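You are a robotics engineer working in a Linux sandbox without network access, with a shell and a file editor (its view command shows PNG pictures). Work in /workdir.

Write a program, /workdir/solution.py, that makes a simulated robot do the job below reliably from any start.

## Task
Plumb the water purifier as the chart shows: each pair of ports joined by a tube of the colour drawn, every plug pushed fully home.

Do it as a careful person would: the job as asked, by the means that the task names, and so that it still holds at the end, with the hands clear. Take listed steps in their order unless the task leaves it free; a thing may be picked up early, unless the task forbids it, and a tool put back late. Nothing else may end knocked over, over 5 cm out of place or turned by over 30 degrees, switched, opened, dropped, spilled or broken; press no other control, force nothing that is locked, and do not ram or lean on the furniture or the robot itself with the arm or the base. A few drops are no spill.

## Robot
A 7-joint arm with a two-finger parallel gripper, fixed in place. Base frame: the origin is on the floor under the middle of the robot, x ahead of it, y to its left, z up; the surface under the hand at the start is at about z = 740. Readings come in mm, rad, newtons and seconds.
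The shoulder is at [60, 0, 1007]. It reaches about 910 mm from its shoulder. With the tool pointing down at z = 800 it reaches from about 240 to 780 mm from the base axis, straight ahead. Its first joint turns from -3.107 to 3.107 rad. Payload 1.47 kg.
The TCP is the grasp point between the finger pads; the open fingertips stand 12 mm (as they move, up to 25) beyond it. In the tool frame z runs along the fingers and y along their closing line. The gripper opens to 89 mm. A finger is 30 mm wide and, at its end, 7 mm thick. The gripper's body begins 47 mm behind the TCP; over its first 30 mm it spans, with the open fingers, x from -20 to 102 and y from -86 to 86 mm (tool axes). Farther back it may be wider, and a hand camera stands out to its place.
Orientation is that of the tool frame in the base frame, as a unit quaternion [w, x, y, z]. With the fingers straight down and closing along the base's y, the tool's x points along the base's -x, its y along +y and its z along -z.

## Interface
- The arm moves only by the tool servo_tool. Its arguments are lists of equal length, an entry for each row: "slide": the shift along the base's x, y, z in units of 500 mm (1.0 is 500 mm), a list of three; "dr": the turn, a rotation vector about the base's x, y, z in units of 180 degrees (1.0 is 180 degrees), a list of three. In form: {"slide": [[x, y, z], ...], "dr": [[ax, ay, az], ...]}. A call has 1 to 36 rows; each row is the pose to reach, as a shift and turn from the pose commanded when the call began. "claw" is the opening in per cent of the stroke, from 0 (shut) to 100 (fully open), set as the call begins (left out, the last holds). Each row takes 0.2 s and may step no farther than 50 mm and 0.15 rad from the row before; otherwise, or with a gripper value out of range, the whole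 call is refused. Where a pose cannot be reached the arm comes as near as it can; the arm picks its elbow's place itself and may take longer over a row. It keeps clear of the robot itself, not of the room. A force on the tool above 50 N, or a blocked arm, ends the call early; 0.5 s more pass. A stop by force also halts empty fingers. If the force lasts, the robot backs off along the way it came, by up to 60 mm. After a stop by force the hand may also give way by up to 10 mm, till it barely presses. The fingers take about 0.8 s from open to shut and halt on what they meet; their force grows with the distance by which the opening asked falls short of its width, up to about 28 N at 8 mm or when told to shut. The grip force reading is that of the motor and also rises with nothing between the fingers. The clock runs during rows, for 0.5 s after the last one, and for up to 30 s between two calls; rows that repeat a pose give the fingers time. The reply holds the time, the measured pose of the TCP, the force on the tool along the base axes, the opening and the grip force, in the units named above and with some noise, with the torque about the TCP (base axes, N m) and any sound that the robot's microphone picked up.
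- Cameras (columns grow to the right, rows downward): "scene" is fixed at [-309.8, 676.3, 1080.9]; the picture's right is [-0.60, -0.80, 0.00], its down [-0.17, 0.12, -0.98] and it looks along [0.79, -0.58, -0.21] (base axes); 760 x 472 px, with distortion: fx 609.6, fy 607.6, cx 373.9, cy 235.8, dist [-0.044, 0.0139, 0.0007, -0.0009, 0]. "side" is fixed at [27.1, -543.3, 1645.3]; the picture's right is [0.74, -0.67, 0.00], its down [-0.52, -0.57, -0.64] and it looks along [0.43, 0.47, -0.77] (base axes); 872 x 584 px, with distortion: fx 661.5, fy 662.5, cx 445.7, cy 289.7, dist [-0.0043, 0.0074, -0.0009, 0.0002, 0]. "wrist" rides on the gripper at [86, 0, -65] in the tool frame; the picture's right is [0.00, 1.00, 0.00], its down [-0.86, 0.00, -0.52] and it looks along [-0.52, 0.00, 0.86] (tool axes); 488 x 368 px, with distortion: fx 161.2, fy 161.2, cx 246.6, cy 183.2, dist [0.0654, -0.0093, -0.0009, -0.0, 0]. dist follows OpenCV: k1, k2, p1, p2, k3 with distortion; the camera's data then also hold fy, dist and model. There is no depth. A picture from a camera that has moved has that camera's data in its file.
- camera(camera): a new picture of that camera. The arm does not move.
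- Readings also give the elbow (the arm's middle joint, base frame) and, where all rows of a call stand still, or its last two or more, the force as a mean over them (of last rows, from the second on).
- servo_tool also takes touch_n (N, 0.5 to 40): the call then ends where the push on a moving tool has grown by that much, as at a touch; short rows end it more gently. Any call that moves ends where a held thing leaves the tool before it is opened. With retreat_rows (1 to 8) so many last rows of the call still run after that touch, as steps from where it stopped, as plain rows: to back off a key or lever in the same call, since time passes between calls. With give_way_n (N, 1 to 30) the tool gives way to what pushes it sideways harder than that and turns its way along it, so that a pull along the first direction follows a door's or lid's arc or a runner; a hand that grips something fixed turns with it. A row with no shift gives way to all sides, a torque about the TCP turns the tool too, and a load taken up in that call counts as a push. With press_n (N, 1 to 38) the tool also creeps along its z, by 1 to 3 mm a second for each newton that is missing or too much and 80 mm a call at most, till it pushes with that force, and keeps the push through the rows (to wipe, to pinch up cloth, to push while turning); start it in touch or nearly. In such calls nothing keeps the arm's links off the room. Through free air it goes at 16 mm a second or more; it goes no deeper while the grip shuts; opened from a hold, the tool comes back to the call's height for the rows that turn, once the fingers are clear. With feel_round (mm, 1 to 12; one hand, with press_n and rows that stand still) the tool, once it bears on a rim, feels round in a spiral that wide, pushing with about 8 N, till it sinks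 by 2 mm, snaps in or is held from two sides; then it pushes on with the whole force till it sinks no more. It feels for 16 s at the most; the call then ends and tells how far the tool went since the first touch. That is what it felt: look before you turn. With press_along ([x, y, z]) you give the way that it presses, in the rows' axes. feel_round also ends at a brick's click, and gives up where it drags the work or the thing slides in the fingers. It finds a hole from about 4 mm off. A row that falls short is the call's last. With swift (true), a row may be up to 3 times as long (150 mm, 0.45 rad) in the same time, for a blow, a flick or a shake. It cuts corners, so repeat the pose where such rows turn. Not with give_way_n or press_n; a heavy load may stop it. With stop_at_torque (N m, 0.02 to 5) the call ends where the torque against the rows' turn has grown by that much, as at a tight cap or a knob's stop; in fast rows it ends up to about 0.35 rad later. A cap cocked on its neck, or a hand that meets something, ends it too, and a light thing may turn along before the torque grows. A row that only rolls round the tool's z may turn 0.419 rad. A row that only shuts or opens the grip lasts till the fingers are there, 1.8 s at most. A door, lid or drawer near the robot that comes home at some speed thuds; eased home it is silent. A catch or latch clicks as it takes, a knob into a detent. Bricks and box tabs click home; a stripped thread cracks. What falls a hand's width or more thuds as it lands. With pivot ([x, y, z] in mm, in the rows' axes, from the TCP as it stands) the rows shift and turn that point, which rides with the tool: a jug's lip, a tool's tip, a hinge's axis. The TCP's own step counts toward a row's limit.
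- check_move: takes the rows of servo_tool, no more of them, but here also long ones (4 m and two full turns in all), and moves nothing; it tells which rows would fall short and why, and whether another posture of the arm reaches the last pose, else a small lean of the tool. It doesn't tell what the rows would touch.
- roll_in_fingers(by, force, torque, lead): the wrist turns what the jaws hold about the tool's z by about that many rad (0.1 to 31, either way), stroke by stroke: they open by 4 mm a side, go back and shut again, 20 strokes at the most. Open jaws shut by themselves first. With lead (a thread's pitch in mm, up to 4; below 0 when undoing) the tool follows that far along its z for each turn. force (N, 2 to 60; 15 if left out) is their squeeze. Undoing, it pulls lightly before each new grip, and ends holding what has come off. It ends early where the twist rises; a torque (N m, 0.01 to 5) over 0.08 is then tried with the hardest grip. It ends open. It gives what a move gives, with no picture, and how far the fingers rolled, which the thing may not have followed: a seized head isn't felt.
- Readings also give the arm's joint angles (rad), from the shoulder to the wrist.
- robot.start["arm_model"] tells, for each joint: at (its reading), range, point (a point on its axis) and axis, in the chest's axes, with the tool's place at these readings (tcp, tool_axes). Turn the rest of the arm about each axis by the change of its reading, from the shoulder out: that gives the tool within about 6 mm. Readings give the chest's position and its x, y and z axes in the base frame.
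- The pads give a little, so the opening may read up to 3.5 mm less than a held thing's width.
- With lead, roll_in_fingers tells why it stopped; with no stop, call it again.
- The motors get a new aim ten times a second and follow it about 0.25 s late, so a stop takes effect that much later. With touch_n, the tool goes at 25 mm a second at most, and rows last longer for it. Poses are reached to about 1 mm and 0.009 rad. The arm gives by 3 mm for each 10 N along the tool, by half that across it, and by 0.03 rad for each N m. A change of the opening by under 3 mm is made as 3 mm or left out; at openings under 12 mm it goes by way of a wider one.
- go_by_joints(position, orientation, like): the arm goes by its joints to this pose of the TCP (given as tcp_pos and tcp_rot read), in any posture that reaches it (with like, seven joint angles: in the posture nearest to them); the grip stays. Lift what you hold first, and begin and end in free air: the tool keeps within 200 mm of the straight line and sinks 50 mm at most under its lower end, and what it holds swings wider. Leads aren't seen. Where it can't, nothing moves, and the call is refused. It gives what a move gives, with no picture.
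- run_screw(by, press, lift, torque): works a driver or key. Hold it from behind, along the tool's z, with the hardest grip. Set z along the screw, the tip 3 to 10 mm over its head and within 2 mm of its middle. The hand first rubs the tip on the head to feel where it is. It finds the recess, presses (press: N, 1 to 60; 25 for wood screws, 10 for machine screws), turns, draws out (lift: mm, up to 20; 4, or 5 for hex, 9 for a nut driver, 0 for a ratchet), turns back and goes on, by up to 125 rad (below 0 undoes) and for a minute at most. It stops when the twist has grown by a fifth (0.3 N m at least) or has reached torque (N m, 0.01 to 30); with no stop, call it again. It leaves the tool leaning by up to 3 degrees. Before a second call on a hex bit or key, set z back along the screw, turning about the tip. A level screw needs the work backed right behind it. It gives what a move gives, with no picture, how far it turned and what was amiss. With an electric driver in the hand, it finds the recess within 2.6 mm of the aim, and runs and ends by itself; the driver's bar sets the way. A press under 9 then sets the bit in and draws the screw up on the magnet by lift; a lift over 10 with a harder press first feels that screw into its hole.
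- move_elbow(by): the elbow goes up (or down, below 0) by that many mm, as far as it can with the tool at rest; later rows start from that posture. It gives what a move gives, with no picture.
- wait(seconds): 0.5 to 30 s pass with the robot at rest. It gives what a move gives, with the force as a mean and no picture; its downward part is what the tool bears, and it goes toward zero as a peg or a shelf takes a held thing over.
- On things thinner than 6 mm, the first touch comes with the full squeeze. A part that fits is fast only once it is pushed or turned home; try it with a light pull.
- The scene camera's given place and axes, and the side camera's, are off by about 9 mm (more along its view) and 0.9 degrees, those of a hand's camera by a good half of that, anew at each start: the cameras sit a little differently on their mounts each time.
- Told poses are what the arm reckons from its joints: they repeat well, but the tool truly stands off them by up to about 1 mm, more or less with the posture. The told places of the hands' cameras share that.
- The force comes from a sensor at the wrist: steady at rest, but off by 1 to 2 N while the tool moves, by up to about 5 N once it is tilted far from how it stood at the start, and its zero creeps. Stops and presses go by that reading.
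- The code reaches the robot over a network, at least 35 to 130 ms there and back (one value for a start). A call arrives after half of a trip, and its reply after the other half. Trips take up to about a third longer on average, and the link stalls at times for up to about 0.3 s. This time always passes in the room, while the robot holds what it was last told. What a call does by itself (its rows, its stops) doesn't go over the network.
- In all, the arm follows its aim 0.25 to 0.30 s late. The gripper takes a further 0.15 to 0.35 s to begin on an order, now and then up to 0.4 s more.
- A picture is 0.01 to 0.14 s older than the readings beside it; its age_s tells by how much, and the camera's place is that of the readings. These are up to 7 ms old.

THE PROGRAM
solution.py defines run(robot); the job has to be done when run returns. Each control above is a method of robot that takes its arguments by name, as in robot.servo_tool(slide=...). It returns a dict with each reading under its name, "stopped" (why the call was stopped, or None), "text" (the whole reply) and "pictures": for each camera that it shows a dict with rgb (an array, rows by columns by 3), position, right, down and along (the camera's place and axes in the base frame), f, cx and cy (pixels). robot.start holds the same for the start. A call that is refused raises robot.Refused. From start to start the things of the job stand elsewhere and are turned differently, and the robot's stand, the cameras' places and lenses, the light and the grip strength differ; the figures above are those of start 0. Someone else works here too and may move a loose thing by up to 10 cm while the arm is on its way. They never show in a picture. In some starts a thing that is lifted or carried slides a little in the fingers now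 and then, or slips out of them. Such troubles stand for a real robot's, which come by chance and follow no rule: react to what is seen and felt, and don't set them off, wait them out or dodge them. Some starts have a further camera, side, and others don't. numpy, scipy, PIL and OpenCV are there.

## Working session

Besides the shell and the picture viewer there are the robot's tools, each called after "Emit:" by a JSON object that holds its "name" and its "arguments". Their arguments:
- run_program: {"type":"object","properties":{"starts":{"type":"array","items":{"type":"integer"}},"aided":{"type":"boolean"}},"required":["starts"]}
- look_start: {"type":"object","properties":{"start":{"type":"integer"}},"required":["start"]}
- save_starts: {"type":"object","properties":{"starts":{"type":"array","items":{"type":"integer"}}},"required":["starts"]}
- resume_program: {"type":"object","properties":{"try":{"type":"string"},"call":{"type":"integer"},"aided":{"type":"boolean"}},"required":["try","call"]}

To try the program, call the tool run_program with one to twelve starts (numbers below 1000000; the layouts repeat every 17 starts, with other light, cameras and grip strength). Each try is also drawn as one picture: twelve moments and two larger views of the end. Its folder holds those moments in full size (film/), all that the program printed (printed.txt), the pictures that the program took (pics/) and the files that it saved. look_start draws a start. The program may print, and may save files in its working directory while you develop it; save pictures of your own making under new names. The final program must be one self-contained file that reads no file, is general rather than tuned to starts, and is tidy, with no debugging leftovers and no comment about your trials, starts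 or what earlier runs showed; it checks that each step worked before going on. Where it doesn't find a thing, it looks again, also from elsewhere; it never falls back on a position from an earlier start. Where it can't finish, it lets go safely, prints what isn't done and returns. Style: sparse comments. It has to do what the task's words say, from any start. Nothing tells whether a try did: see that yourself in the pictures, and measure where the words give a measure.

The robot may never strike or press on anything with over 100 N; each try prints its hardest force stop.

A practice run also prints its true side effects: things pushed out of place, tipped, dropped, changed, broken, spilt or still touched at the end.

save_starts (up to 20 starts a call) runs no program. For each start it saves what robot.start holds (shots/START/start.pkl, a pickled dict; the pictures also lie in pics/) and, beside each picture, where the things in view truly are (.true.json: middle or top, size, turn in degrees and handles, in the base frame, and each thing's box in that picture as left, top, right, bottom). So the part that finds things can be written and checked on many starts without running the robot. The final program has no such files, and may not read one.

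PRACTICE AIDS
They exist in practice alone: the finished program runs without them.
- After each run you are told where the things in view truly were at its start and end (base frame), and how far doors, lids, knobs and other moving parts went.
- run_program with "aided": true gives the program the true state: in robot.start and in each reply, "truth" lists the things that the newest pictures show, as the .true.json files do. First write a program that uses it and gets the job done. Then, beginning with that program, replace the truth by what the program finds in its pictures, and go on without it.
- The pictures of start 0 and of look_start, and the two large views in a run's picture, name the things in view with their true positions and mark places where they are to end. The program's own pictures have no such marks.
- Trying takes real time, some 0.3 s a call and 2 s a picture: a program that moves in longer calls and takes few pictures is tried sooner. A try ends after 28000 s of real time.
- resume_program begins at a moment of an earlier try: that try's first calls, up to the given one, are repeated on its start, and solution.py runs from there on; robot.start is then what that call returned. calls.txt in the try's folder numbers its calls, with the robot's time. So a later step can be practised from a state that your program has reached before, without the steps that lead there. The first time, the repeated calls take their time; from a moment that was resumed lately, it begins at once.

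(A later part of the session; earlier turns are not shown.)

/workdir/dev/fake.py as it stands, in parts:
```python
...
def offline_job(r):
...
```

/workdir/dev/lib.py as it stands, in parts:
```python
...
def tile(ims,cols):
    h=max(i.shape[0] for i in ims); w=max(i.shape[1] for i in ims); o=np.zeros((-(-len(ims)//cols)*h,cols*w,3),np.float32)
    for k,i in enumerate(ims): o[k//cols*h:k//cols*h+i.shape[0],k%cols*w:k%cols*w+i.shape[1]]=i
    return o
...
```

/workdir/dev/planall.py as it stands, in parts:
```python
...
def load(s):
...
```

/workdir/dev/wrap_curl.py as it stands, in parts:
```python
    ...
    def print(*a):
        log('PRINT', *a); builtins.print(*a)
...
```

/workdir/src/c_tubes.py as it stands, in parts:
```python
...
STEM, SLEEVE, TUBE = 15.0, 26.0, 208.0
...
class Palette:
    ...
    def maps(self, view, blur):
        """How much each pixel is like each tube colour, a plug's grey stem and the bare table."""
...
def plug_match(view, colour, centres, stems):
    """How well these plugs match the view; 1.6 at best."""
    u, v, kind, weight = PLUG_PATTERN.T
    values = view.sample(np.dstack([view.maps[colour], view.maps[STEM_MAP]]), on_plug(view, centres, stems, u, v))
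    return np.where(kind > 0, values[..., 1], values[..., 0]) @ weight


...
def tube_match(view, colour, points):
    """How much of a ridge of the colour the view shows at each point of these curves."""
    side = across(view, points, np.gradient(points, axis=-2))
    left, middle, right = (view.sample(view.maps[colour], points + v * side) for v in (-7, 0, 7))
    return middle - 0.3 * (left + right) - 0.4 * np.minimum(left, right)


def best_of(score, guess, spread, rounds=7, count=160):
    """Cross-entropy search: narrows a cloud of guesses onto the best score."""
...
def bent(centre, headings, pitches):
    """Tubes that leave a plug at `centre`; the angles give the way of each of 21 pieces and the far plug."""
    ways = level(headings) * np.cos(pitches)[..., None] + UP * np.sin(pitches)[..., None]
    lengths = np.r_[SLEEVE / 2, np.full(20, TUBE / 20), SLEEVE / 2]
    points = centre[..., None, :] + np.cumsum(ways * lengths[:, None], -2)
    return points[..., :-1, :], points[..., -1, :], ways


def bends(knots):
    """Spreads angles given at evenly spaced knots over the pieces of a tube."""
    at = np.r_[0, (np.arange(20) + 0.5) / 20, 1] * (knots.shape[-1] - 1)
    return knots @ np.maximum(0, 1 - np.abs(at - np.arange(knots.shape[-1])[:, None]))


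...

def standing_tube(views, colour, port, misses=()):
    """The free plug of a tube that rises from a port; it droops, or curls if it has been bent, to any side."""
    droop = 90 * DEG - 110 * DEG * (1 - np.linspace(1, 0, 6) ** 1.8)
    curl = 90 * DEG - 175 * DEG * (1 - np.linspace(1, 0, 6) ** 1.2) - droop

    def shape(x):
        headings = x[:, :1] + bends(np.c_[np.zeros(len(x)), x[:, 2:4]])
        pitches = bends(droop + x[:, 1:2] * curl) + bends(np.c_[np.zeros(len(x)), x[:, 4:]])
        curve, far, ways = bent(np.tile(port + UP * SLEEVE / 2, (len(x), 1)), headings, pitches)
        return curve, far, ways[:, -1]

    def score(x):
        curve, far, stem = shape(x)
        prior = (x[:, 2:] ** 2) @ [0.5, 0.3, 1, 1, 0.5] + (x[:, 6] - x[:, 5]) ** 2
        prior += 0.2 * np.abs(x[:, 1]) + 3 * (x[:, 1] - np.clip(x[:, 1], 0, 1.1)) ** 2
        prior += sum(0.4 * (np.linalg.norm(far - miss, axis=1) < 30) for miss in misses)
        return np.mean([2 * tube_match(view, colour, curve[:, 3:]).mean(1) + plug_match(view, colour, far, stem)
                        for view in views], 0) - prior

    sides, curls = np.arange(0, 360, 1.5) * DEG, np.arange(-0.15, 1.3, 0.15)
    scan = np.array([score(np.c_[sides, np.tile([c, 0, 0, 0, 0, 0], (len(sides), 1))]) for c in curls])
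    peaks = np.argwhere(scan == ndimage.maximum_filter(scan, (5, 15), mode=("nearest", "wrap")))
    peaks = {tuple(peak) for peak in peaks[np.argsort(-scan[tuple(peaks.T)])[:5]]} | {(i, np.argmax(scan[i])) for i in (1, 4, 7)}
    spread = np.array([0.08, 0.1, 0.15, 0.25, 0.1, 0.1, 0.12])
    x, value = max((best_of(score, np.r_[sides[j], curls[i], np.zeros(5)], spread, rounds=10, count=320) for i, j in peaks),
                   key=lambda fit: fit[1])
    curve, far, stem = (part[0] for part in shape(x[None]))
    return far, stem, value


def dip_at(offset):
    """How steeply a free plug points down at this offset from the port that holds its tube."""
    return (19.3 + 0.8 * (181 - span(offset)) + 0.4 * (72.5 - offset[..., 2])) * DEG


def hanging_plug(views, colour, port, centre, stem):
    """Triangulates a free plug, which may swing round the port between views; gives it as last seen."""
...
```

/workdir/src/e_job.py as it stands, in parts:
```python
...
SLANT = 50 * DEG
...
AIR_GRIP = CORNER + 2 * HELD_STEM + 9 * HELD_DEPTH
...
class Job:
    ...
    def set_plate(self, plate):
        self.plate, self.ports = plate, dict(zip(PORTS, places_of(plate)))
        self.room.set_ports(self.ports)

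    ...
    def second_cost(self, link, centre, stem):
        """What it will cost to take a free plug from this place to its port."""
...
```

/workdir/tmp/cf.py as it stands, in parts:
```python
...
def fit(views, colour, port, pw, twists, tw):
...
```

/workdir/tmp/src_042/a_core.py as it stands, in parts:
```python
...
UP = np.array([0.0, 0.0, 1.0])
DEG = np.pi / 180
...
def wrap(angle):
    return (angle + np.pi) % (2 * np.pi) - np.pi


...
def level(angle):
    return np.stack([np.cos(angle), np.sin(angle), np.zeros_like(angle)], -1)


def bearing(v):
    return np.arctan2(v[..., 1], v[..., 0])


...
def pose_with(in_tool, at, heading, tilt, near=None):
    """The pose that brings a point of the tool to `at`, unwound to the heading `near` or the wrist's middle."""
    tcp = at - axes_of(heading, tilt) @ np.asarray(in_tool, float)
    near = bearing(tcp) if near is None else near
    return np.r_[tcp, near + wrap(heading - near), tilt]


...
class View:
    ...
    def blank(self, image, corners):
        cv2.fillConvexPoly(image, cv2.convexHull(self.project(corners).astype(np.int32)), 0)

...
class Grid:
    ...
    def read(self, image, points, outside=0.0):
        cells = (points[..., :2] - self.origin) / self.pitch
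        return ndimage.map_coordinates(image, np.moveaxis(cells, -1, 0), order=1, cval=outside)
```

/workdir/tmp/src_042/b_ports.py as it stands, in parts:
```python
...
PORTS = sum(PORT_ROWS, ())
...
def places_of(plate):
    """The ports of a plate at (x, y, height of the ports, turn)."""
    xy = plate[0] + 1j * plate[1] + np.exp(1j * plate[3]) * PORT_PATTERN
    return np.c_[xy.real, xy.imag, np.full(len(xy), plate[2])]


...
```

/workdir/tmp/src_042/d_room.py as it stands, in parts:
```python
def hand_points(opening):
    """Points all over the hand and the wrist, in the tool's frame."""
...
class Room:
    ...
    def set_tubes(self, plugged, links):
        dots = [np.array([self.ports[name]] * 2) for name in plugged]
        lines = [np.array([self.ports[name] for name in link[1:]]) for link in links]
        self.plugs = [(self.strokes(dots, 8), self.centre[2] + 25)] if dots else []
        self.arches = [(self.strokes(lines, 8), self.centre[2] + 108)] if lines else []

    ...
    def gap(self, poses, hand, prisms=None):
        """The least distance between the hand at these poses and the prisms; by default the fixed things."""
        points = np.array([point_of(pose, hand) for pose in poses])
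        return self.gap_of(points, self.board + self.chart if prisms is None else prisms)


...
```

```bash
cd /workdir && sed -n 225,432p src/e_job.py
```

```text
        return [self.posture.through(pair) for pair in zip(corners, corners[1:])]

    def snagging(self, poses):
        """What it costs that the tube, which hangs until its plug is raised, sweeps near other things."""
        points = []
        for pose in poses:
            slope = 0.65 * (SLANT - pose[4]) - 50 * DEG
            for heading in (pose[3], (pose[3] + poses[0][3]) / 2):
                way = UP * np.sin(slope) - level(heading) * np.cos(slope)
                points.append(point_of(pose, TABLE_GRIP) + np.arange(60, 230, 20)[:, None] * way)
        return sum(weight * max(0, 30 - self.room.gap_of(np.array(points), prisms))
                   for weight, prisms in ((2.5, self.room.arches), (0.4, self.room.board)))

    def overhang(self, poses):
        """What it costs that the carried tube reaches out over the table's edge."""
        middles = np.array([point_of(pose, TABLE_GRIP) - 115 * level(pose[3]) for pose in poses])
        return 100 * ramp(self.room.inside[self.room.cells(middles)], 60, 10).mean()

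    def plan_fetch(self, tube, ways_in, clutter, budget):
        options = []
        for centre, stem, clarity in zip(tube.plugs, tube.stems, tube.clarity):
            doubt = 25 * sum(span(centre - miss) < 12 for miss in self.misses) + 20 * max(0, 1 - clarity)
            for (cost, pose, opening), (extra, link, heading) in itertools.product(self.grips(centre, stem, clutter), ways_in):
                turn = abs(pose_with(TABLE_GRIP, self.ports[link[1]], heading, UPRIGHT)[3] - pose[3])
                cost += doubt + extra - ways_in[0][0]
                if clarity > 0.6 and cost < 60:
                    cost += 70 * ramp(turn, 2.3, 3.5)
                    options += [Fetch(cost + 3 * (1 - swing[0]) + np.hypot(*swing[1:]) / 30, link, heading, centre, stem,
                                      pose, opening, swing) for swing in SWINGS]
        best = None
        for plan in sorted(options, key=lambda option: option.cost):
            if plan.cost > budget:
                break
            legs = self.carry_path(plan.grip, self.ports[plan.link[1]], plan.heading, plan.swing)
            cost = plan.cost + self.snagging(legs[0] + legs[1]) + self.overhang(sum(legs[1:], []))
            if cost > budget or self.room.gap(sum(legs[:4], []), hand_points(14)) < 4:
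                continue
            for way in self.ways_to(self.arm.pose, self.hover(plan.grip), step=70, turn=0.22):
                slack = self.slack(way + between(way[-1], plan.grip) + sum(legs, []))
                if slack > 0:
                    cost += 40 * max(0, 0.25 - slack)
                    if cost < budget:
                        best, budget = plan._replace(cost=cost), cost
                    break
        return best

    def choose(self, tubes, patient):
        """The tube to take next and the plan for it; no plan if it has to be laid elsewhere first."""
        choices, ways = [], {}
        for tube in tubes:
            links = [link for link in self.todo if link[0] == COLOURS[tube.colour]]
            near = [link for link in links if self.side_of(self.ports[link[1]]) == self.side_of(tube.plugs[0])]
            for link in near or links:
                cost = 2 * self.todo.index(link) + 100 * tube.covered + 30 * (tube.clarity.min() < 0.45)
                early = patient and any(ONLY_AFTER.get(link[1]) in other for other in self.todo)
                stuck, missed = self.room.on_plate(tube.line), sum(span(tube.line - miss).min() < 12 for miss in self.misses)
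                if not early and not stuck:
                    choices.append((cost + 25 * self.tries[link], tube, link))
                cost += -35 if stuck else 45 if early and tube.covering else 65 + 100 * early
                choices.append((cost + 25 * missed, tube, None))
        best = min([choice for choice in choices if not choice[2]], key=lambda choice: choice[0], default=(0, None, None))
        for cost, tube, link in sorted(choices, key=lambda choice: choice[0]):
            if cost < best[0]:
                ways[link] = ways.get(link) or self.ways_in(link)
                plan = self.plan_fetch(tube, ways[link], self.room.clutter([t for t in tubes if t is not tube]), best[0] - cost)
                if plan:
                    best = (cost + plan.cost, tube, plan)
        return best[1:]

    # Taking a lying tube

    def close_on(self, pose, opening, least, most):
        self.go(self.arm.route(shifted(pose, 22 * UP), step=15), claw=claw_for(opening), touch_n=12)
        if self.arm.follow(self.arm.route(pose, step=6), touch_n=5) and self.arm.tcp[2] > pose[2] + 2.5:
            raise Setback("the fingers met something on the way down")
        self.arm.rest(1, claw=0)
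        if not least < self.arm.width < most:
            raise Setback(f"the fingers closed to {self.arm.width:.0f} mm")

    def find_again(self, colour, centre, stem):
        found, way, clarity = lying_plug(self.look(0.9), colour, centre, stem)
        if clarity < 0.55 or span(found - centre) > 7:
            raise Setback("the plug is no longer where it lay")
        return found, way

    def lay_out(self, tube, others):
        """Moves a tube with upright fingers to where one of its plugs can be taken."""
        clutter, stuck = self.room.clutter(others), self.room.on_plate(tube.line)
        holds = []
        for end, back, opening in itertools.product(range(1 + tube.whole), (15, 60, 80, 110, 145), (30, 22)):
            line = tube.line[::-1] if end else tube.line
            k = round(back / 2)
            spot, way = np.r_[line[k, :2], self.room.table + 1.2], unit(line[k - 4] - line[k + 4])
            for flip in (0, np.pi):
                pose = pose_with(FINGERTIP, spot, bearing(way) + flip, 0)
                fixed = self.room.gap([pose], hand_points(opening), self.room.solid)
                loose = min(self.room.gap([pose], hand_points(w), clutter) for w in (6, 14, opening))
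                if fixed > 5 and loose > 0.5 and self.posture.ease(pose) > 0:
                    cost = 0.1 * back + max(0, 12 - fixed) + 3 * max(0, 4 - loose) + (opening < 25)
                    cost += 25 * sum(span(spot - miss) < 12 for miss in self.misses) + 10 * (tube.clarity[end] < 0.6)
                    holds.append((cost, pose, opening, way, back, end))
        for _, pose, opening, way, back, end in sorted(holds, key=lambda hold: hold[0])[:12]:
            path = self.plan_draw_out(pose, way) if stuck else self.plan_lay_down(pose, way, back, clutter)
            if path:
                break
        else:
            return self.draw_clear(tube, clutter)
        self.misses.append(pose[:3])
        self.travel(self.hover(pose), claw=claw_for(opening + 20))
        view = self.look(0.9)
        side = np.cross(UP, way)
        stretch = point_of(pose, FINGERTIP) + UP * 4 + np.arange(-20, 21, 5)[:, None] * way
        shifts = np.arange(-6, 6.1, 0.5)
        match = tube_match(view, tube.colour, stretch + shifts[:, None, None] * side).mean(1)
        if match.max() < 0.2:
            raise Setback("the tube is no longer where it lay")
        self.close_on(shifted(pose, side * shifts[np.argmax(match - 0.005 * shifts ** 2)]), opening, 3, 17)
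        self.go(path, **({"touch_n": 5} if stuck else {}))
        self.arm.rest(1, claw=claw_for(30))
        self.rise()

    def plan_draw_out(self, hold, way):
        """A path that draws a tube off the purifier, as nearly along itself as there is room."""
        for length, turn in itertools.product((200, 150, 100, 60), (0, 25, -25, 50, -50)):
            end = shifted(hold, length * level(bearing(way) + turn * DEG)) + [0, 0, 0, turn * DEG, 0]
            path = self.posture.through([hold, shifted(hold, 25 * UP), shifted(end, 25 * UP), shifted(end, UP)], step=15)
            if self.room.margin[self.room.cells(end)] > 50 and self.room.gap(path, hand_points(22), self.room.solid) > 3:
                if any(self.slack(approach + path) > 0 for approach in self.ways_to(self.arm.pose, hold, step=70, turn=0.22)):
                    return path
        return None

    def draw_clear(self, tube, clutter):
        """Draws a tube that cannot be gripped into the open, with a corner of the shut fingers."""
        room, hand, options = self.room, hand_points(0), []
        for k, side in itertools.product((73, 55, 91, 37, 109), (1, -1)):
            away = side * np.cross(UP, unit(tube.line[k + 4] - tube.line[k - 4]))
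            lines = [room.cells(tube.line + by * away) for by in (0, 12, 25, 70)]
            before, after = (room.margin[lines[i]].min() for i in (0, -1))
            apart = np.mean([np.minimum(clutter[0][0][line], 25) for line in lines[1:]]) if clutter else 25
            for tilt, beside in itertools.product((45, 30, 15, -15, -30), (12, 6)) if after > min(before, 25) else ():
                spot = np.r_[tube.line[k, :2], room.table + 2.5] - beside * away
                hook = pose_with(CORNER * [np.sign(tilt), 1, 1], spot, bearing(-np.sign(tilt) * away), tilt * DEG)
                path = between(shifted(hook, 70 * UP), hook, step=15) + between(hook, shifted(hook, 80 * away), step=10)
                if room.gap(path, hand, room.solid) > 4 and min(self.posture.ease(pose) for pose in (hook, path[-1])) > 0.1:
                    cost = 0.2 * abs(k - 73) + 0.1 * abs(tilt - 40) + 0.05 * abs(span(path[-1]) - 520) - 0.5 * beside
                    cost += max(0, 15 - room.gap(path, hand, room.arches)) - 0.3 * min(after, 80) - 1.5 * apart
                    cost += 15 * (room.gap_of(spot, clutter) < 1) + 25 * sum(span(hook[:3] - miss) < 12 for miss in self.misses)
                    options.append((cost, hook, path))
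        if not options:
            self.misses.append(tube.plugs[0])
            raise Setback("a tube cannot be reached")
        _, hook, path = min(options, key=lambda option: option[0])
        self.misses.append(hook[:3])
        self.travel(path[0], claw=0)
        self.go(path[1:], touch_n=6)
        self.rise()

    def plan_lay_down(self, hold, way, back, clutter):
        """A path that takes a tube, held `back` from its tip, to a free place that suits the arm."""
        room = self.room
        spots = room.grid.points[::20, ::20][room.margin[::20, ::20] > 45] + 7 * UP
        spots = spots[(span(spots - hold[:3]) < 380) & (span(spots) > 330)]
        turns = np.arange(-180, 180, 20) * DEG
        stems = level(bearing(way) + turns)
        lines = spots[:, None, None] - np.arange(-28, 265, 15)[:, None] * stems[None, :, None]
        margin = room.margin[room.cells(lines)]
        apart = clutter[0][0][room.cells(lines)] if clutter else np.full(margin.shape, 99.0)
        cost = (0.04 * span(spots - hold[:3])[:, None] + 6 * np.abs(turns) + 0.05 * np.abs(span(spots) - 520)[:, None]
                + 0.2 * np.maximum(0, 90 - margin[..., :12].min(-1)) + 25 * (apart.min(-1) < 10))
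        inward = -self.side_of(hold[:3]) * np.pi / 2
        cost += 12 * np.maximum(0, np.abs(wrap(bearing(stems) - bearing(hold)) + bearing(hold) - inward) - 2.2)
        cost[(margin.min(-1) < 30) | (apart[..., :5].min(-1) < 35) | (span(lines).min(-1) < 280)] = np.inf
        for i, j in np.array(np.unravel_index(np.argsort(cost, axis=None), cost.shape)).T[:250]:
            if cost[i, j] == np.inf:
                break
            grips = self.grips(spots[i], stems[j], clutter)
            if not grips or grips[0][0] > 1 or self.posture.ease(grips[0][1]) < 0.35:
                continue
            down = pose_with(FINGERTIP, spots[i] - (back - 15) * stems[j] - 5 * UP, 0, 0)
            down[3] = hold[3] + turns[j]
            lift, slide = (175, 60) if back < 100 else (110, 0)
            corners = [hold, shifted(hold, 40 * UP), shifted(hold, lift * UP),
                       shifted(down, lift * UP - slide * stems[j]), shifted(down, 25 * UP), down]
            path = sum((between(a, b, step=30) for a, b in zip(corners, corners[1:])), [])
            if abs(down[3] - bearing(down)) > 165 * DEG or room.gap(path, hand_points(22)) < 3:
                continue
            for approach in self.ways_to(self.arm.pose, hold, step=70, turn=0.22):
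                if self.slack(approach + path) > 0:
                    return path
        return None

    # Plugging in

    def sight(self, port, grip):
        """The held plug's tip in the tool's frame and the port's hole, as one picture shows them."""
        if not 11 < self.arm.width < 16.5:
            raise Setback("the plug left the fingers")
        view = self.arm.look()
        hole, clarity = hole_beside(view, port, view.tool[:, 1])
        if (clarity < 0.1 or np.abs(hole - port).max() > (3 if clarity > 0.25 else 1.2)) and not self.inspected:
            raise Setback("the port is not where it was")
        return held_plug(view, grip, HELD_STEM) + TO_TIP * HELD_STEM, hole if clarity > 0.25 else port

    def aim(self, tip, spot, heading, ahead=0):
        """The pose that stands the held plug on `spot`, if it has tipped in the fingers so that this lies `ahead`."""
        hand, lean = hand_points(14), ahead / (TO_TIP + 10)
        tip = tip - ahead * HELD_DEPTH - TO_TIP * (1 - np.cos(lean)) * HELD_STEM
        for share in (1, 0.7, 0.4, 0):
```

```bash
cd /workdir && cat dev/wrap_curl.py dev/curl.sh; cat tmp/curls.py; nproc
```

```text
def run(robot):
    import traceback
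    global print
    robot = Spy(robot)
    def print(*a):
        log('PRINT', *a); builtins.print(*a)
    t0 = time.process_time()
    try:
        job = Job(robot)
        pickle.dump((job.ports, job.arm.mount), open('ports.pkl', 'wb'))
        def logged(name, tell):
            f = getattr(job, name)
            def g(*a, **k):
                log(tell(*a), 'cpu', round(time.process_time() - t0)); return f(*a, **k)
            setattr(job, name, g)
        logged('first_plug', lambda p: f'PLUMB {p.link} cost {p.cost:.0f} at {np.round(p.centre)} grip {p.grip[3]/DEG:.0f} heading {p.heading/DEG:.0f}')
        logged('second_plug', lambda l: f'SECOND {l}')
        logged('push_again', lambda n: f'AGAIN {n}')
        logged('steer', lambda n, b: f'STEER {n} {b/DEG:.0f}')
        logged('lay_out', lambda t, o: f'LAYOUT {COLOURS[t.colour]} {np.round(t.plugs[:, :2]).tolist()}')
        logged('draw_clear', lambda t, c: 'LAYOUT draw_clear')
        logged('choose', lambda T, patient=0: 'CHOOSE ' + ' '.join(f'{COLOURS[t.colour]}({t.covered:.1f})' for t in T))
        import random
        rnd = random.Random(int(np.asarray(robot.start['pictures']['wrist']['rgb']).sum()))
        others = rnd.sample([l for l in LINKS if l[0] != 'white'], 2)
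        fault = {frozenset(l[1:]): rnd.choice(['drop', 'drop', 'back']) for l in LINKS if l[0] == 'white' or l in others}
        seat = job.seat
        def my_seat(name, grip):
            for k in fault:
                if name in k and fault[k] and grip is AIR_GRIP:
                    kind, fault[k] = fault[k], None; hold = rnd.choice([20, 30, 60]); log('FAULT', kind, name, hold)
                    job.go(job.arm.route(shifted(job.arm.pose, -10 * UP)))
                    for _ in range(1 + (hold > 30)): robot.wait(seconds=min(hold, 30))
                    job.go(job.arm.route(shifted(job.arm.pose, 10 * UP)))
                    if kind == 'drop': job.arm.rest(5, claw=claw_for(26))
                    raise Setback('injected ' + kind)
            return seat(name, grip)
        job.seat = my_seat
        steps = job.steps
        job.steps = lambda: [] if len(job.home) >= 2 * LIMIT or robot.last['t'] > 2300 else steps()
        job.work()
    except Exception:
        print(traceback.format_exc())
    log('END cpu', round(time.process_time() - t0), 't', robot.last['t'])
#!/bin/bash
awk '{if ($1+0>0) n=$1+0} /standing_tube/{s=$0; next} /^(SECOND|STEER|PRINT|FAULT )|hanging_plug|held_plug/{ if (s!="") {print "   ", s; s=""} print n, $0}' /workdir/runs/$1/log.txt | sed -e "s/'//g; s/ cpu [0-9]*//; s/PRINT retrying:/!/; s/, /,/g; s/standing_tube/st/; s/hanging_plug/hp/; s/held_plug/held/; s/  */ /g; s/\([0-9][0-9]\)\.[0-9]*/\1/g; s/the tubes free end//" | cut -c1-70 | awk -v a=$2 -v b=$3 '{if ($1+0>0) n=$1+0} n>=a && n<=b' | paste -sd'|' | fold -w 3000
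exec(open('/workdir/dev/lib.py').read())
def cases(spec):
    for item in spec:
        r,ns=item.split(':'); r='runs/'+r; L=views_of(r); ports,mount=pickle.load(open(r+'/ports.pkl','rb'))[:2]
        S=[view_of(l,mount) for l in L if l['tag']=='survey']; pal=Palette(S,ports); P=np.array([ports[n] for n in PORTS])
        for n in map(int,ns.split(',')):
            i=[k for k,l in enumerate(L) if l['n']>=n and l['tag']=='find_free_end'][0]; g=list(itertools.takewhile(lambda l:l['tag']=='find_free_end',L[i:]))
            close=list(itertools.takewhile(lambda l:l['tag']=='second_plug',L[i+len(g):]))
            plate=least_squares(lambda x:(places_of(x)-P).ravel(),np.r_[P.mean(0),0]).x
            for a,b in zip(L[:i],L[1:i]):
                if a['tag']==b['tag']=='inspect':
                    holes=np.vstack([find_holes(view_of(l,mount),P.mean(0)+[0,sd*160,0],230,170) for l,sd in ((a,1),(b,-1))]); plate=slid_plate(plate,holes,np.ones(len(P)))
            pp=dict(zip(PORTS,places_of(plate))); room=Room(plate); room.set_ports(pp)
            line=[x for x in open(r+'/log.txt').read().split('\n%d '%g[0]['n'])[0].split('\n') if x.startswith('SECOND')][-1]; link=eval(line[7:line.index(')')+1])
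            vs=[view_of(l,mount) for l in g]; cs=[view_of(l,mount) for l in close]
            for v in vs: v.maps=pal.maps(v,.3)
            for v in cs: v.maps=pal.maps(v,.8)
            T=[np.array(t['centre']) for l in g[-1:] for t in l['truth'] or [] if 'plug' in t['name'] and link[0] in t['name']]
            T=[t for t in T if t[2]>765 and abs(t[2]-812)>1.5 and span(t-pp[link[1]])<220]
            yield dict(tag=f'{r[-3:]}/{n}',link=link,c=COLOURS.index(link[0]),port=pp[link[1]],vs=vs,cs=cs,room=room,T=T,pal=pal,run=r)
SET=['043_start210:182,299,512,603,789,852','043_start203:129,308,481,570,675,833','043_start206:73,259,443,865,1164,1202','043_start207:74,163,407,985']
if __name__=='__main__':
    C=list(cases(SET)); pickle.dump(C,open('tmp/curls.pkl','wb'))
    for k in C: print(k['tag'],k['link'][:2],len(k['vs']),len(k['cs']),[np.round(t-k['port']).tolist() for t in k['T']])
    ims=[]
    for k in C:
        if k['c']==3:
            v=k['vs'][0]; ims.append(np.hstack([v.rgb[:260,110:380],np.dstack([v.maps[3][:260,110:380]*255]*3)]).copy()); cv2.putText(ims[-1],k['tag'],(5,22),0,.7,(255,0,255),2)
    save('tmp/o.png',tile(ims,3))
2
```

```bash
cd /workdir && sed -n 428,465p src/e_job.py; cat dev/lib.py; cat dev/fake.py; grep -n "def blank" -A12 src/a_core.py; grep -n "^def pose_with" -A10 src/a_core.py
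```

```text
    def aim(self, tip, spot, heading, ahead=0):
        """The pose that stands the held plug on `spot`, if it has tipped in the fingers so that this lies `ahead`."""
        hand, lean = hand_points(14), ahead / (TO_TIP + 10)
        tip = tip - ahead * HELD_DEPTH - TO_TIP * (1 - np.cos(lean)) * HELD_STEM
        for share in (1, 0.7, 0.4, 0):
            pose = pose_with(tip, spot, heading, UPRIGHT + share * lean, heading)
            if self.room.gap([shifted(pose, -14 * UP)], hand[hand[:, 2] < -40]) > 3 and self.posture.ease(pose) > 0:
                break
        return pose

    def tap(self, aim):
        """Lowers the held plug till it touches; gives its depth below the aim and the force in free air."""
        self.go(self.arm.route(shifted(aim, 5 * UP)))
        free = self.arm.force
        self.arm.follow(self.arm.route(shifted(aim, -(NO_TOUCH + 1.5) * UP), step=2), touch_n=4)
        return aim[2] - self.arm.tcp[2], free

    def lift(self, aim):
        self.go(self.arm.route(np.r_[self.arm.pose[:2], max(aim[2], self.arm.pose[2]) + 3.5, aim[3:]]))

    def feel_for_mouth(self, tip, spot, heading):
        """Taps along the line on which the plug can tip. The mouth is a dip with the port's rim on both sides."""
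        depths, touches = {}, []
        for k in sorted(range(-10, 11), key=abs):
            if touches and min(abs(k - i) for i in touches) > 3:
                continue
            aim = self.aim(tip, spot, heading, k * TAP_STEP)
            depths[k] = min(self.tap(aim)[0], NO_TOUCH)
            self.lift(aim)
            touches += [k] * bool(depths[k] < NO_TOUCH)
            dips = {i: depths[i] - max(min(depths.get(i + side * n, 99) for n in (1, 2)) for side in (-1, 1)) for i in depths}
            if max(dips.values()) > 1.5 or len(touches) > 10:
                break
        near = max(dips, key=dips.get) + np.arange(-1, 2)
        weights = [max(dips.get(i, 0), 0) for i in near]
        return TAP_STEP * np.average(near, weights=weights) if max(weights) > 0.9 else None

    def press_in(self, aim, unsure):
import glob,pickle,os,sys
for f in sorted(glob.glob('/workdir/src/*.py')): exec(compile(open(f).read(),f,'exec'))
def views_of(run):
    out=[]
    with open(run+'/views.pkl','rb') as f:
        while True:
            try: out.append(pickle.load(f))
            except EOFError: return out
def save(path,im): cv2.imwrite(path,np.clip(im,0,255).astype(np.uint8)[:,:,::-1])
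def tile(ims,cols):
    h=max(i.shape[0] for i in ims); w=max(i.shape[1] for i in ims); o=np.zeros((-(-len(ims)//cols)*h,cols*w,3),np.float32)
    for k,i in enumerate(ims): o[k//cols*h:k//cols*h+i.shape[0],k%cols*w:k%cols*w+i.shape[1]]=i
    return o
np.set_printoptions(suppress=True,precision=2,linewidth=200)
def view_of(r,mount=np.zeros(6)): return View(r['pic'],mount,np.array(r['tcp']),Rotation.from_quat(np.roll(r['rot'],-1)).as_matrix(),r['w'])
def draw(v,tubes,k=1.6,rows=250):
    im=cv2.resize(v.rgb[:rows],None,fx=k,fy=k,interpolation=cv2.INTER_CUBIC); P=lambda p:((v.project(p)+.5)*k*8-4).astype(np.int32)
    for t in tubes:
        cv2.polylines(im,[P(t.curve)],False,(0,255,0),1,cv2.LINE_8,3)
        for c,s in zip(t.plugs,t.stems): cv2.polylines(im,[P(np.array([c-13*s,c+28*s]))],False,(255,0,255),1,cv2.LINE_8,3)
        cv2.putText(im,'%s %.1f'%(COLOURS[t.colour][:3],t.score),tuple(P(t.curve[7])//8),0,.45,(0,0,0))
    return im
# offline stand-in for the robot: kinematics only, to exercise the planner
exec(open('/workdir/dev/lib.py').read())
import time
def offline_job(r):
    L=views_of(r); s=int(r.split('start')[1])%17; start=pickle.load(open(f'/workdir/shots/{s}/start.pkl','rb'))
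    class R:
        Refused=KeyError
        def check_move(s,**k): return dict(text='ok')
    R.start=start
    j=Job.__new__(Job); j.robot=R(); j.arm=Arm(j.robot); j.posture=Posture(start)
    S=[l for l in L if l['tag']=='survey']
    if os.path.exists(r+'/ports.pkl'): ports,mount=pickle.load(open(r+'/ports.pkl','rb'))[:2]
    V=[view_of(l,mount) for l in S]; j.ports=ports; j.arm.mount=mount
    P=np.array([ports[n] for n in PORTS]); plate=least_squares(lambda x:(places_of(x)-P).ravel(),np.r_[P.mean(0),0]).x; j.room=Room(plate); j.set_plate(plate); j.palette=Palette(V,ports); j.inspected=False
    for v in V: v.maps=j.palette.maps(v,0.3); j.room.take_in(v)
    j.height=j.room.centre[2]+165; j.todo=list(LINKS); j.misses=[]; j.bad_headings=[]; j.tries=collections.Counter(); j.begun=[]; j.plugged={}; j.home=set()
    return j,L,V
def put(j,pose):
    j.arm.pose=np.array(pose); j.arm.commanded=axes_of(*pose[3:]); j.arm.reply=dict(j.arm.reply); j.arm.reply['joint angles']=j.posture.upright(pose)
226:    def blank(self, image, corners):
227-        cv2.fillConvexPoly(image, cv2.convexHull(self.project(corners).astype(np.int32)), 0)
228-
229-    def sample(self, image, points):
230-        uv = self.project(points).astype(np.float32)
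231-        flat = uv.reshape(-1, 2)
232-        padded = np.resize(flat, (-(-len(flat) // 1000), 1000, 2))
233-        values = cv2.remap(image, padded, None, cv2.INTER_LINEAR, borderMode=cv2.BORDER_CONSTANT)
234-        return values.reshape((-1,) + image.shape[2:])[:len(flat)].reshape(uv.shape[:-1] + image.shape[2:])
235-
236-
237-class Grid:
238-    """A level raster of the base frame: rows run along x, columns along y."""
54:def pose_with(in_tool, at, heading, tilt, near=None):
55-    """The pose that brings a point of the tool to `at`, unwound to the heading `near` or the wrist's middle."""
56-    tcp = at - axes_of(heading, tilt) @ np.asarray(in_tool, float)
57-    near = bearing(tcp) if near is None else near
58-    return np.r_[tcp, near + wrap(heading - near), tilt]
59-
60-
61-def point_of(pose, in_tool):
62-    return pose[:3] + np.asarray(in_tool, float) @ axes_of(*pose[3:]).T
63-
64-
```

```bash
cd /workdir && cat src/d_room.py
```

```text
def hand_points(opening):
    """Points all over the hand and the wrist, in the tool's frame."""
    def fill(*ranges):
        return list(itertools.product(*(np.linspace(*r) for r in ranges)))

    w, back = opening / 2, 13 * (opening / 89) ** 2
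    half = (fill((-15, 15, 6), (w, w + 7, 3), (12 - back, 25 - back, 3))
            + fill((-15, 15, 3), (w, w + 14, 2), (-23 - back, 10 - back, 4))
            + [(x, w + 20 + 28 * u, -25 - 20 * u) for x in (-10, 10) for u in np.linspace(0, 1, 5)])
    body = (fill((-20, 32, 4), (-53, 53, 7), (-47, -70, 2)) + fill((-60, 34, 5), (-45, 45, 5), (-85, -157, 4))
            + [(x, y, z) for y in (-15, 15) for x, z in ((98, -71), (110, -92), (89, -104), (77, -85), (55, -95))]
            + [(50 * np.cos(a), 50 * np.sin(a), z) for a in np.arange(10) * 36 * DEG for z in (-185, -220, -255, -290)])
    return np.vstack([half, np.array(half) * [1, -1, 1], body])


class Room:
    """What stands on the table, as upright prisms: the distance to each one's outline, and its top."""

    def __init__(self, plate):
        self.table = plate[2] - POST_HEIGHT
        self.grid = Grid(np.r_[550, plate[1], self.table], 450, 800, 2.0)
        self.bare = np.zeros(self.grid.shape, bool)
        self.chart, self.plugs, self.arches, self.margin, self.inside = [], [], [], None, None

    def set_ports(self, ports):
        self.ports = ports
        places = np.array(list(ports.values()))
        self.centre = places.mean(0)
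        ahead = unit(ports["TASTE OUT"] + ports["TASTE IN"] - ports["SEDIMENT IN"] - ports["SEDIMENT OUT"])
        self.ahead, self.left = ahead, np.cross(UP, ahead)
        x, y = (self.grid.points - self.centre) @ ahead, (self.grid.points - self.centre) @ self.left
        at = dict(zip(ports, (places - self.centre) @ np.array([ahead, self.left]).T))

        def around(names, near, far, wide):
            (x0, y0), (x1, y1) = np.min([at[n] for n in names], 0), np.max([at[n] for n in names], 0)
            return (x > x0 - near) & (x < x1 + far) & (y > y0 - wide) & (y < y1 + wide)

        self.plate = around(ports, 34, 30, 31)
        parts = around(PORT_ROWS[1] + PORT_ROWS[2], 28, 32, 0) | around(("PUMP IN", "PUMP OUT"), -12, -12, 25)
        parts |= around(("RESTRICTOR OUT", "RESTRICTOR IN"), 0, 0, 10)
        for name in ports:
            parts |= around([name], 25, -8, 17) | (span(self.grid.points - ports[name]) < 11)
        self.board = [self.prism(self.plate, 9), self.prism(parts, POST_HEIGHT - 1)]
        self.cartridges = np.array([ports[name] + beside * ahead - UP * down for name in PORT_ROWS[1] + PORT_ROWS[2]
                                    for beside in (-30, 30) for down in (0, 50)])
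        self.behind = x > max(p[0] for p in at.values()) + 45

    def prism(self, outline, height):
        distance = cv2.distanceTransform((~outline).astype(np.uint8), cv2.DIST_L2, 5)
        return distance * self.grid.pitch, self.table + height

    def strokes(self, lines, radius):
        image = np.zeros(self.grid.shape, np.uint8)
        cells = [np.rint((line[:, :2] - self.grid.origin) / self.grid.pitch)[:, ::-1].astype(np.int32) for line in lines]
        distance, _ = self.prism(cv2.polylines(image, cells, False, 1) > 0, 0)
        return np.maximum(distance - radius, 0)

    def take_in(self, view):
        """Notes the bare table in a view. What hides the table behind the purifier is the leaning chart."""
        self.bare |= view.sample(view.maps[TABLE_MAP], self.grid.points) > 0.5
        disc = cv2.getStructuringElement(cv2.MORPH_ELLIPSE, (25, 25))
        table = cv2.morphologyEx(cv2.medianBlur(self.bare.astype(np.uint8), 5), cv2.MORPH_CLOSE, disc) > 0
        self.margin, _ = self.prism(~table | self.plate, 0)
        self.inside, _ = self.prism(cv2.morphologyEx(np.uint8(table | self.plate | self.behind), cv2.MORPH_CLOSE, disc) == 0, 0)
        chart = self.behind & ~table
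        depth = ndimage.maximum_filter1d(np.cumsum(chart, 0) * self.grid.pitch, 41, axis=1)
        self.chart = [self.prism(chart & (depth > 0.6 * (top - 55)), top) for top in (50, 100, 155, 210, 265)]

    def set_tubes(self, plugged, links):
        dots = [np.array([self.ports[name]] * 2) for name in plugged]
        lines = [np.array([self.ports[name] for name in link[1:]]) for link in links]
        self.plugs = [(self.strokes(dots, 8), self.centre[2] + 25)] if dots else []
        self.arches = [(self.strokes(lines, 8), self.centre[2] + 108)] if lines else []

    @property
    def solid(self):
        return self.board + self.chart + self.plugs

    def clutter(self, tubes):
        if not tubes:
            return []
        sleeves = [np.array([p - 6 * s, p + 6 * s]) for tube in tubes for p, s in zip(tube.plugs, tube.stems)]
        return [(self.strokes([tube.line for tube in tubes], TUBE_RADIUS), self.table + 10),
                (self.strokes(sleeves, SLEEVE_RADIUS), self.table + 15)]

    def on_plate(self, line):
        return self.plate[self.cells(line)].mean() > 0.1

    def cells(self, points):
        cells = np.rint((points[..., :2] - self.grid.origin) / self.grid.pitch).astype(int)
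        return tuple(np.moveaxis(np.clip(cells, 0, np.array(self.grid.shape) - 1), -1, 0))

    def gap_of(self, points, prisms):
        cells, z = self.cells(points), points[..., 2]
        return min((np.hypot(distance[cells], np.maximum(z - top, 0)).min() for distance, top in prisms), default=999.0)

    def gap(self, poses, hand, prisms=None):
        """The least distance between the hand at these poses and the prisms; by default the fixed things."""
        points = np.array([point_of(pose, hand) for pose in poses])
        return self.gap_of(points, self.board + self.chart if prisms is None else prisms)


class Posture:
    """Foresees the joints: along a path the servo takes the least joint motion."""

    def __init__(self, start):
        model, chest = start["arm_model"], np.array(start["chest axes"], float)
        self.zero, self.limits = np.array(model["at"]), np.array(model["range"])
        self.points = np.array(model["point"]) @ chest + start["chest position"]
        self.axes = unit(np.array(model["axis"]) @ chest)
        self.tcp = np.array(model["tcp"]) @ chest + start["chest position"]
        self.tool = (np.array(model["tool_axes"]) @ chest).T
        self.skews = np.cross(np.eye(3), self.axes[:, None])
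        wrist = (self.points[5] - self.tcp) @ self.tool
        self.shoulder, self.wrist_offset, self.hand_length = self.points[1], span(wrist), -wrist[2]

    def stretch(self, pose):
        """From the shoulder to the wrist's centre, which lies a little beside the tool's axis."""
        z = axes_of(*pose[3:])[:, 2]
        arm = pose[:3] - self.hand_length * z - self.shoulder
        return arm - self.wrist_offset * unit(arm - (arm @ z) * z + 1e-6)

    def tucked(self, pose, limit=612):
        """The pose, drawn in toward the shoulder as far as the arm's reach asks."""
        arm = self.stretch(pose)
        excess = max(0, span(arm) - np.sqrt(max(limit ** 2 - arm[2] ** 2, 0)))
        return shifted(pose, -excess * level(bearing(arm)))

    def through(self, corners, **spacing):
        """A path from the first corner (left out) through the others, bowed inward where it is too far."""
        path = []
        for a, b in zip(corners, corners[1:]):
            if np.abs(a - b).max() > 1e-6:
                limit = max(612, np.linalg.norm(self.stretch(a)), np.linalg.norm(self.stretch(b)))
                knots = [a] + [self.tucked(pose, limit) for pose in between(a, b, **spacing)]
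                path += sum((between(p, q, **spacing) for p, q in zip(knots, knots[1:])), [])
        return path

    def chain(self, joints):
        angles = (joints - self.zero)[:, None, None]
        turns = np.eye(3) + np.sin(angles) * self.skews + (1 - np.cos(angles)) * self.skews @ self.skews
        R, t, points, axes = np.eye(3), np.zeros(3), np.empty((7, 3)), np.empty((7, 3))
        for i in range(7):
            points[i], axes[i] = R @ self.points[i] + t, R @ self.axes[i]
            R = R @ turns[i]
            t = points[i] - R @ self.points[i]
        return R @ self.tcp + t, R @ self.tool, points, axes

    def solve(self, joints, pose, rounds, upright=False):
        wanted = axes_of(*pose[3:])
        for _ in range(rounds):
            tcp, R, points, axes = self.chain(joints)
            E = wanted @ R.T
            error = np.r_[(pose[:3] - tcp) / 300, (E[2, 1] - E[1, 2]) / 2, (E[0, 2] - E[2, 0]) / 2, (E[1, 0] - E[0, 1]) / 2]
            if np.linalg.norm(error) < 0.002:
                break
            J = np.vstack([np.cross(axes, tcp - points).T / 300, axes.T])
            J[:, 2] *= not upright
            step = J.T @ np.linalg.solve(J @ J.T + 1e-4 * np.eye(6), error)
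            joints = joints + step * min(1, 0.5 / (np.abs(step).max() + 1e-9))
        return joints, np.linalg.norm(error), points

    def upright(self, pose):
        """The joints for a pose with the elbow on top, or None."""
        guess = np.array([bearing(pose), 0, 0, 1.9, 0, 1.2, bearing(pose) - pose[3]])
        joints, error, _ = self.solve(guess, pose, 14, upright=True)
        return joints if error < 0.003 and self.slack(joints) > 0 else None

    def ease(self, pose):
        joints = self.upright(pose)
        return -1.0 if joints is None else self.slack(joints)

    def slack(self, joints, points=None):
        points = self.chain(joints)[2] if points is None else points
        reach = np.linalg.norm(points[5] - points[1])
        return min(np.min(joints - self.limits[:, 0]) - 0.08, np.min(self.limits[:, 1] - joints) - 0.08,
                   (638 - reach) / 100)

    def along(self, joints, poses, room):
        """The least room that the joints have along a path; below 0 it cannot be followed."""
        least = 1.0
        for pose in poses:
            before = joints
            joints, error, points = self.solve(joints, pose, 8)
            forearm = points[5] + np.linspace(0, 1, 4)[:, None] * (points[3] - points[5])
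            least = min(least, self.slack(joints, points), 1 - np.abs(joints - before).max(), 1 - error / 0.01,
                        (room.gap_of(forearm, room.board + room.chart) - 65) / 30, (forearm[:, 2].min() - room.table - 70) / 30)
            if least < 0:
                break
        return least
```

```bash
cd /workdir && python - <<'E'
import re
p='src/c_tubes.py'; s=open(p).read()
a=s.index('def standing_tube'); b=s.index('def dip_at')
new='''def standing_tube(views, colour, port, misses=()):
    """The free plug of a tube that rises from a port; it droops, or curls if it has been bent, to any side."""
    droop = 90 * DEG - 110 * DEG * (1 - np.linspace(1, 0, 6) ** 1.8)
    curl = 90 * DEG - 175 * DEG * (1 - np.linspace(1, 0, 6) ** 1.2) - droop
    stiffness, twists = (1, (0,)) if len(views) == 1 else (0.15, (-1.2, 0, 1.2))

    def shape(x):
        headings = x[:, :1] + bends(np.c_[np.zeros(len(x)), x[:, 2:4]])
        pitches = bends(droop + x[:, 1:2] * curl) + bends(np.c_[np.zeros(len(x)), x[:, 4:]])
        curve, far, ways = bent(np.tile(port + UP * SLEEVE / 2, (len(x), 1)), headings, pitches)
        return curve, far, ways[:, -1]

    def score(x):
        curve, far, stem = shape(x)
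        prior = (x[:, 2:] ** 2) @ [0.5, 0.3, 1, 1, 0.5] + (x[:, 6] - x[:, 5]) ** 2
        prior += 0.2 * np.abs(x[:, 1]) + 3 * (x[:, 1] - np.clip(x[:, 1], 0, 1.1)) ** 2
        prior += sum(0.4 * (np.linalg.norm(far - miss, axis=1) < 30) for miss in misses)
        return np.mean([2 * tube_match(view, colour, curve[:, 3:]).mean(1) + plug_match(view, colour, far, stem)
                        for view in views], 0) - stiffness * prior

    starts, spread = [], np.array([0.08, 0.1, 0.15, 0.25, 0.1, 0.1, 0.12])
    for twist in twists:
        shapes = np.array([[[side, amount, 0.15 * twist, twist, 0, 0, 0] for side in np.arange(0, 360, 1.5) * DEG]
                           for amount in np.arange(-0.15, 1.3, 0.15)])
        scan = np.array([score(x) for x in shapes])
        peaks = np.argwhere(scan == ndimage.maximum_filter(scan, (5, 15), mode=("nearest", "wrap")))
        peaks = {tuple(peak) for peak in peaks[np.argsort(-scan[tuple(peaks.T)])[:5]]}
        starts += [shapes[peak] for peak in peaks | {(i, np.argmax(scan[i])) for i in (1, 4, 7)}]
    x, value = max((best_of(score, start, spread, rounds=10, count=320) for start in starts), key=lambda fit: fit[1])
    if len(views) > 1:
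        x, value = best_of(score, x, spread, rounds=14, count=500)
    curve, far, stem = (part[0] for part in shape(x[None]))
    return far, stem, value


'''
open(p,'w').write(s[:a]+new+s[b:])
E
cat > tmp/cg.py <<'E'
exec(open('/workdir/dev/fake.py').read())
C=pickle.load(open('tmp/curls.pkl','rb'))
out=[]
for k in C[int(sys.argv[1])::2]:
    for v in k['vs']:
        for c in (1,3): v.blank(v.maps[c],k['room'].cartridges)
    t0=time.time(); far,stem,val=standing_tube(k['vs'],k['c'],k['port'])
    out.append((k['tag'],far,stem,val))
    print(k['tag'],k['link'][1],len(k['vs']),'%.2f'%val,np.round(far-k['port']),np.round(stem,2),'err',[round(float(np.linalg.norm(t-far-7.5*stem)),1) for t in k['T']],'%.0fs'%(time.time()-t0),flush=True)
pickle.dump(out,open(f'tmp/fits{sys.argv[1]}.pkl','wb'))
E
export OMP_NUM_THREADS=1 OPENBLAS_NUM_THREADS=1; (python tmp/cg.py 0 > tmp/cg0.txt & python tmp/cg.py 1 > tmp/cg1.txt; wait); cat tmp/cg0.txt tmp/cg1.txt
```

```text
210/182 WASTE 4 1.89 [117. -93.  49.] [ 0.35 -0.25 -0.9 ] err [] 4s
210/512 CARBON OUT 5 1.48 [-29. 141.  41.] [-0.08  0.41 -0.91] err [2.1] 5s
210/789 SEDIMENT IN 5 2.29 [-27. 140.  39.] [-0.07  0.39 -0.92] err [2.2] 5s
203/129 WASTE 5 1.53 [113. -71.  57.] [ 0.19 -0.1  -0.98] err [] 5s
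203/481 SEDIMENT OUT 5 1.57 [ 100. -107.   67.] [ 0.38 -0.25 -0.89] err [0.9] 5s
203/675 MEMBRANE IN 4 1.85 [-13. 143.  38.] [-0.03  0.38 -0.92] err [3.2] 4s
206/73 DRAIN 4 1.31 [133. -72.  50.] [ 0.46 -0.29 -0.84] err [] 3s
206/443 SEDIMENT OUT 4 1.38 [114. -84.  67.] [ 0.48 -0.29 -0.83] err [1.5] 3s
206/1164 MEMBRANE IN 5 1.81 [  0. 143.  35.] [ 0.01  0.39 -0.92] err [2.4] 5s
207/74 DRAIN 5 1.47 [140. -47.  49.] [ 0.49 -0.19 -0.85] err [] 5s
207/407 SEDIMENT OUT 5 1.56 [ 100. -108.   68.] [ 0.37 -0.29 -0.88] err [0.6] 4s
210/299 SEDIMENT OUT 4 0.88 [114. -33.  19.] [ 0.44 -0.04 -0.9 ] err [37.7] 3s
210/603 MEMBRANE IN 5 1.67 [-10. 143.  38.] [-0.05  0.4  -0.91] err [3.7] 5s
210/852 SEDIMENT OUT 4 0.90 [112. -32.  14.] [ 0.27 -0.03 -0.96] err [43.7] 3s
203/308 MEMBRANE OUT 5 1.95 [110. -78.  57.] [ 0.25 -0.1  -0.96] err [3.1] 5s
203/570 CARBON OUT 4 1.34 [-45. 143.  49.] [-0.11  0.54 -0.84] err [12.7] 4s
203/833 WASTE 5 1.09 [-139.  -38.    9.] [ 0.  0. -1.] err [] 4s
206/259 WASTE 4 1.77 [127. -77.  49.] [ 0.36 -0.2  -0.91] err [] 3s
206/865 CARBON OUT 5 1.51 [-33. 139.  40.] [-0.1   0.41 -0.9 ] err [1.8] 5s
206/1202 DRAIN 5 1.19 [146.  -6.  13.] [ 0.38 -0.24 -0.89] err [] 5s
207/163 WASTE 5 1.86 [120. -79.  55.] [ 0.28 -0.16 -0.95] err [] 5s
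207/985 CARBON OUT 4 1.39 [-29. 138.  43.] [-0.08  0.43 -0.9 ] err [6.5] 5s
```

```bash
cd /workdir && cat > tmp/ch.py <<'E'
exec(open('/workdir/dev/fake.py').read())
import re
C=pickle.load(open('tmp/curls.pkl','rb')); F={f[0]:f for k in (0,1) for f in pickle.load(open(f'tmp/fits{k}.pkl','rb'))}
jobs={}
def job_for(k):
    r=k['run']
    if r not in jobs: jobs[r]=offline_job(r)[0]
    j=jobs[r]; P=np.array([k['room'].ports[n] for n in PORTS]); j.set_plate(least_squares(lambda x:(places_of(x)-P).ravel(),np.r_[P.mean(0),0]).x)
    n=int(k['tag'].split('/')[1]); j.plugged={}; links=[]; cur=0
    for l in open(r+'/log.txt'):
        m=re.match(r'(\d+) ',l)
        if m: cur=int(m.group(1))
        if cur>=n: break
        if l.startswith('PLUMB'):
            link=eval(l[6:l.index(')')+1]); h=float(re.search(r'heading (-?\d+)',l).group(1))*DEG
            j.plugged[link[1]]=h
            if set(link)!=set(k['link']) and link not in links: links.append(link); j.plugged[link[2]]=h
    j.plugged.pop(k['link'][2],None)
    j.room.set_tubes(j.plugged,links); return j
if __name__=='__main__':
  for k in C:
    _,far,stem,val=F[k['tag']]
    if val<1.25 or k['c'] in (0,) : continue
    j=job_for(k); link=k['link']; port=j.ports[link[1]]; row=[]
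    for ask in (0,20,-20,40,-40,60,-60,90,-90):
        def air_grip(port, centre, stem, near=None):
            heading = bearing(stem + 0.6 * stem[2] ** 2 * level(bearing(centre - port)))+ask*DEG
            return pose_with(AIR_GRIP, centre, heading, SLANT + np.arctan2(stem[2], stem @ level(heading)), near)
        j.air_grip=air_grip; c=j.second_cost(link,far,stem); g=air_grip(port,far,stem)
        row.append('%d:%s/%d'%(ask,'-' if c==np.inf else '%.0f'%c,j.room.gap([g],hand_points(50),j.room.arches)))
    g=Job.air_grip(j,port,far,stem)
    print(k['tag'],link[1][:6],'astray %.0f'%(wrap(bearing(port-far)-j.plugged[link[1]])/DEG),'tilt %.0f'%(g[4]/DEG),*row,flush=True)
E
python tmp/ch.py
```

```text
210/182 WASTE astray 54 tilt -14 0:0/156 20:0/166 -20:0/146 40:0/165 -40:0/140 60:0/156 -60:0/121 90:1/133 -90:0/98
210/512 CARBON astray 13 tilt -15 0:0/345 20:0/337 -20:0/355 40:0/332 -40:0/350 60:0/314 -60:3/347 90:0/292 -90:-/318
210/603 MEMBRA astray 6 tilt -16 0:4/64 20:1/48 -20:12/74 40:0/27 -40:-/85 60:0/16 -60:-/86 90:1/4 -90:-/72
203/129 WASTE astray 54 tilt -27 0:-/149 20:-/159 -20:-/140 40:-/149 -40:-/134 60:-/141 -60:-/111 90:-/123 -90:-/82
203/308 MEMBRA astray 50 tilt -24 0:-/23 20:-/19 -20:-/14 40:-/11 -40:-/6 60:-/3 -60:-/0 90:-/0 -90:34/0
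203/481 SEDIME astray 39 tilt -13 0:3/18 20:0/9 -20:7/27 40:0/0 -40:13/26 60:2/0 -60:20/16 90:8/0 -90:34/5
203/570 CARBON astray 14 tilt -7 0:0/343 20:0/334 -20:0/342 40:0/336 -40:0/338 60:0/327 -60:0/340 90:0/305 -90:-/316
203/675 MEMBRA astray 1 tilt -17 0:2/75 20:0/61 -20:6/85 40:0/40 -40:-/96 60:0/27 -60:-/95 90:1/14 -90:-/81
206/73 DRAIN astray 72 tilt -7 0:0/999 20:0/999 -20:0/999 40:0/999 -40:0/999 60:0/999 -60:0/999 90:2/999 -90:0/999
206/259 WASTE astray 54 tilt -16 0:0/156 20:0/170 -20:0/149 40:0/163 -40:0/141 60:0/154 -60:0/121 90:1/135 -90:0/97
206/443 SEDIME astray 49 tilt -6 0:7/7 20:4/3 -20:12/13 40:2/0 -40:19/10 60:3/0 -60:27/0 90:8/0 -90:36/0
206/865 CARBON astray 11 tilt -15 0:0/346 20:0/337 -20:0/351 40:0/335 -40:0/347 60:0/317 -60:0/343 90:0/295 -90:0/317
206/1164 MEMBRA astray -2 tilt -17 0:3/70 20:1/64 -20:7/57 40:0/43 -40:12/36 60:0/32 -60:20/21 90:2/18 -90:35/11
207/74 DRAIN astray 70 tilt -8 0:0/999 20:0/999 -20:0/999 40:0/999 -40:1/999 60:0/999 -60:1/999 90:1/999 -90:0/999
207/163 WASTE astray 55 tilt -21 0:-/158 20:-/168 -20:-/150 40:-/159 -40:-/140 60:-/150 -60:-/120 90:-/132 -90:-/92
207/407 SEDIME astray 41 tilt -12 0:6/21 20:4/11 -20:10/29 40:4/0 -40:16/24 60:4/0 -60:24/16 90:8/0 -90:36/4
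207/985 CARBON astray 14 tilt -14 0:0/341 20:0/332 -20:0/351 40:0/327 -40:0/344 60:0/310 -60:0/342 90:0/288 -90:0/316
```

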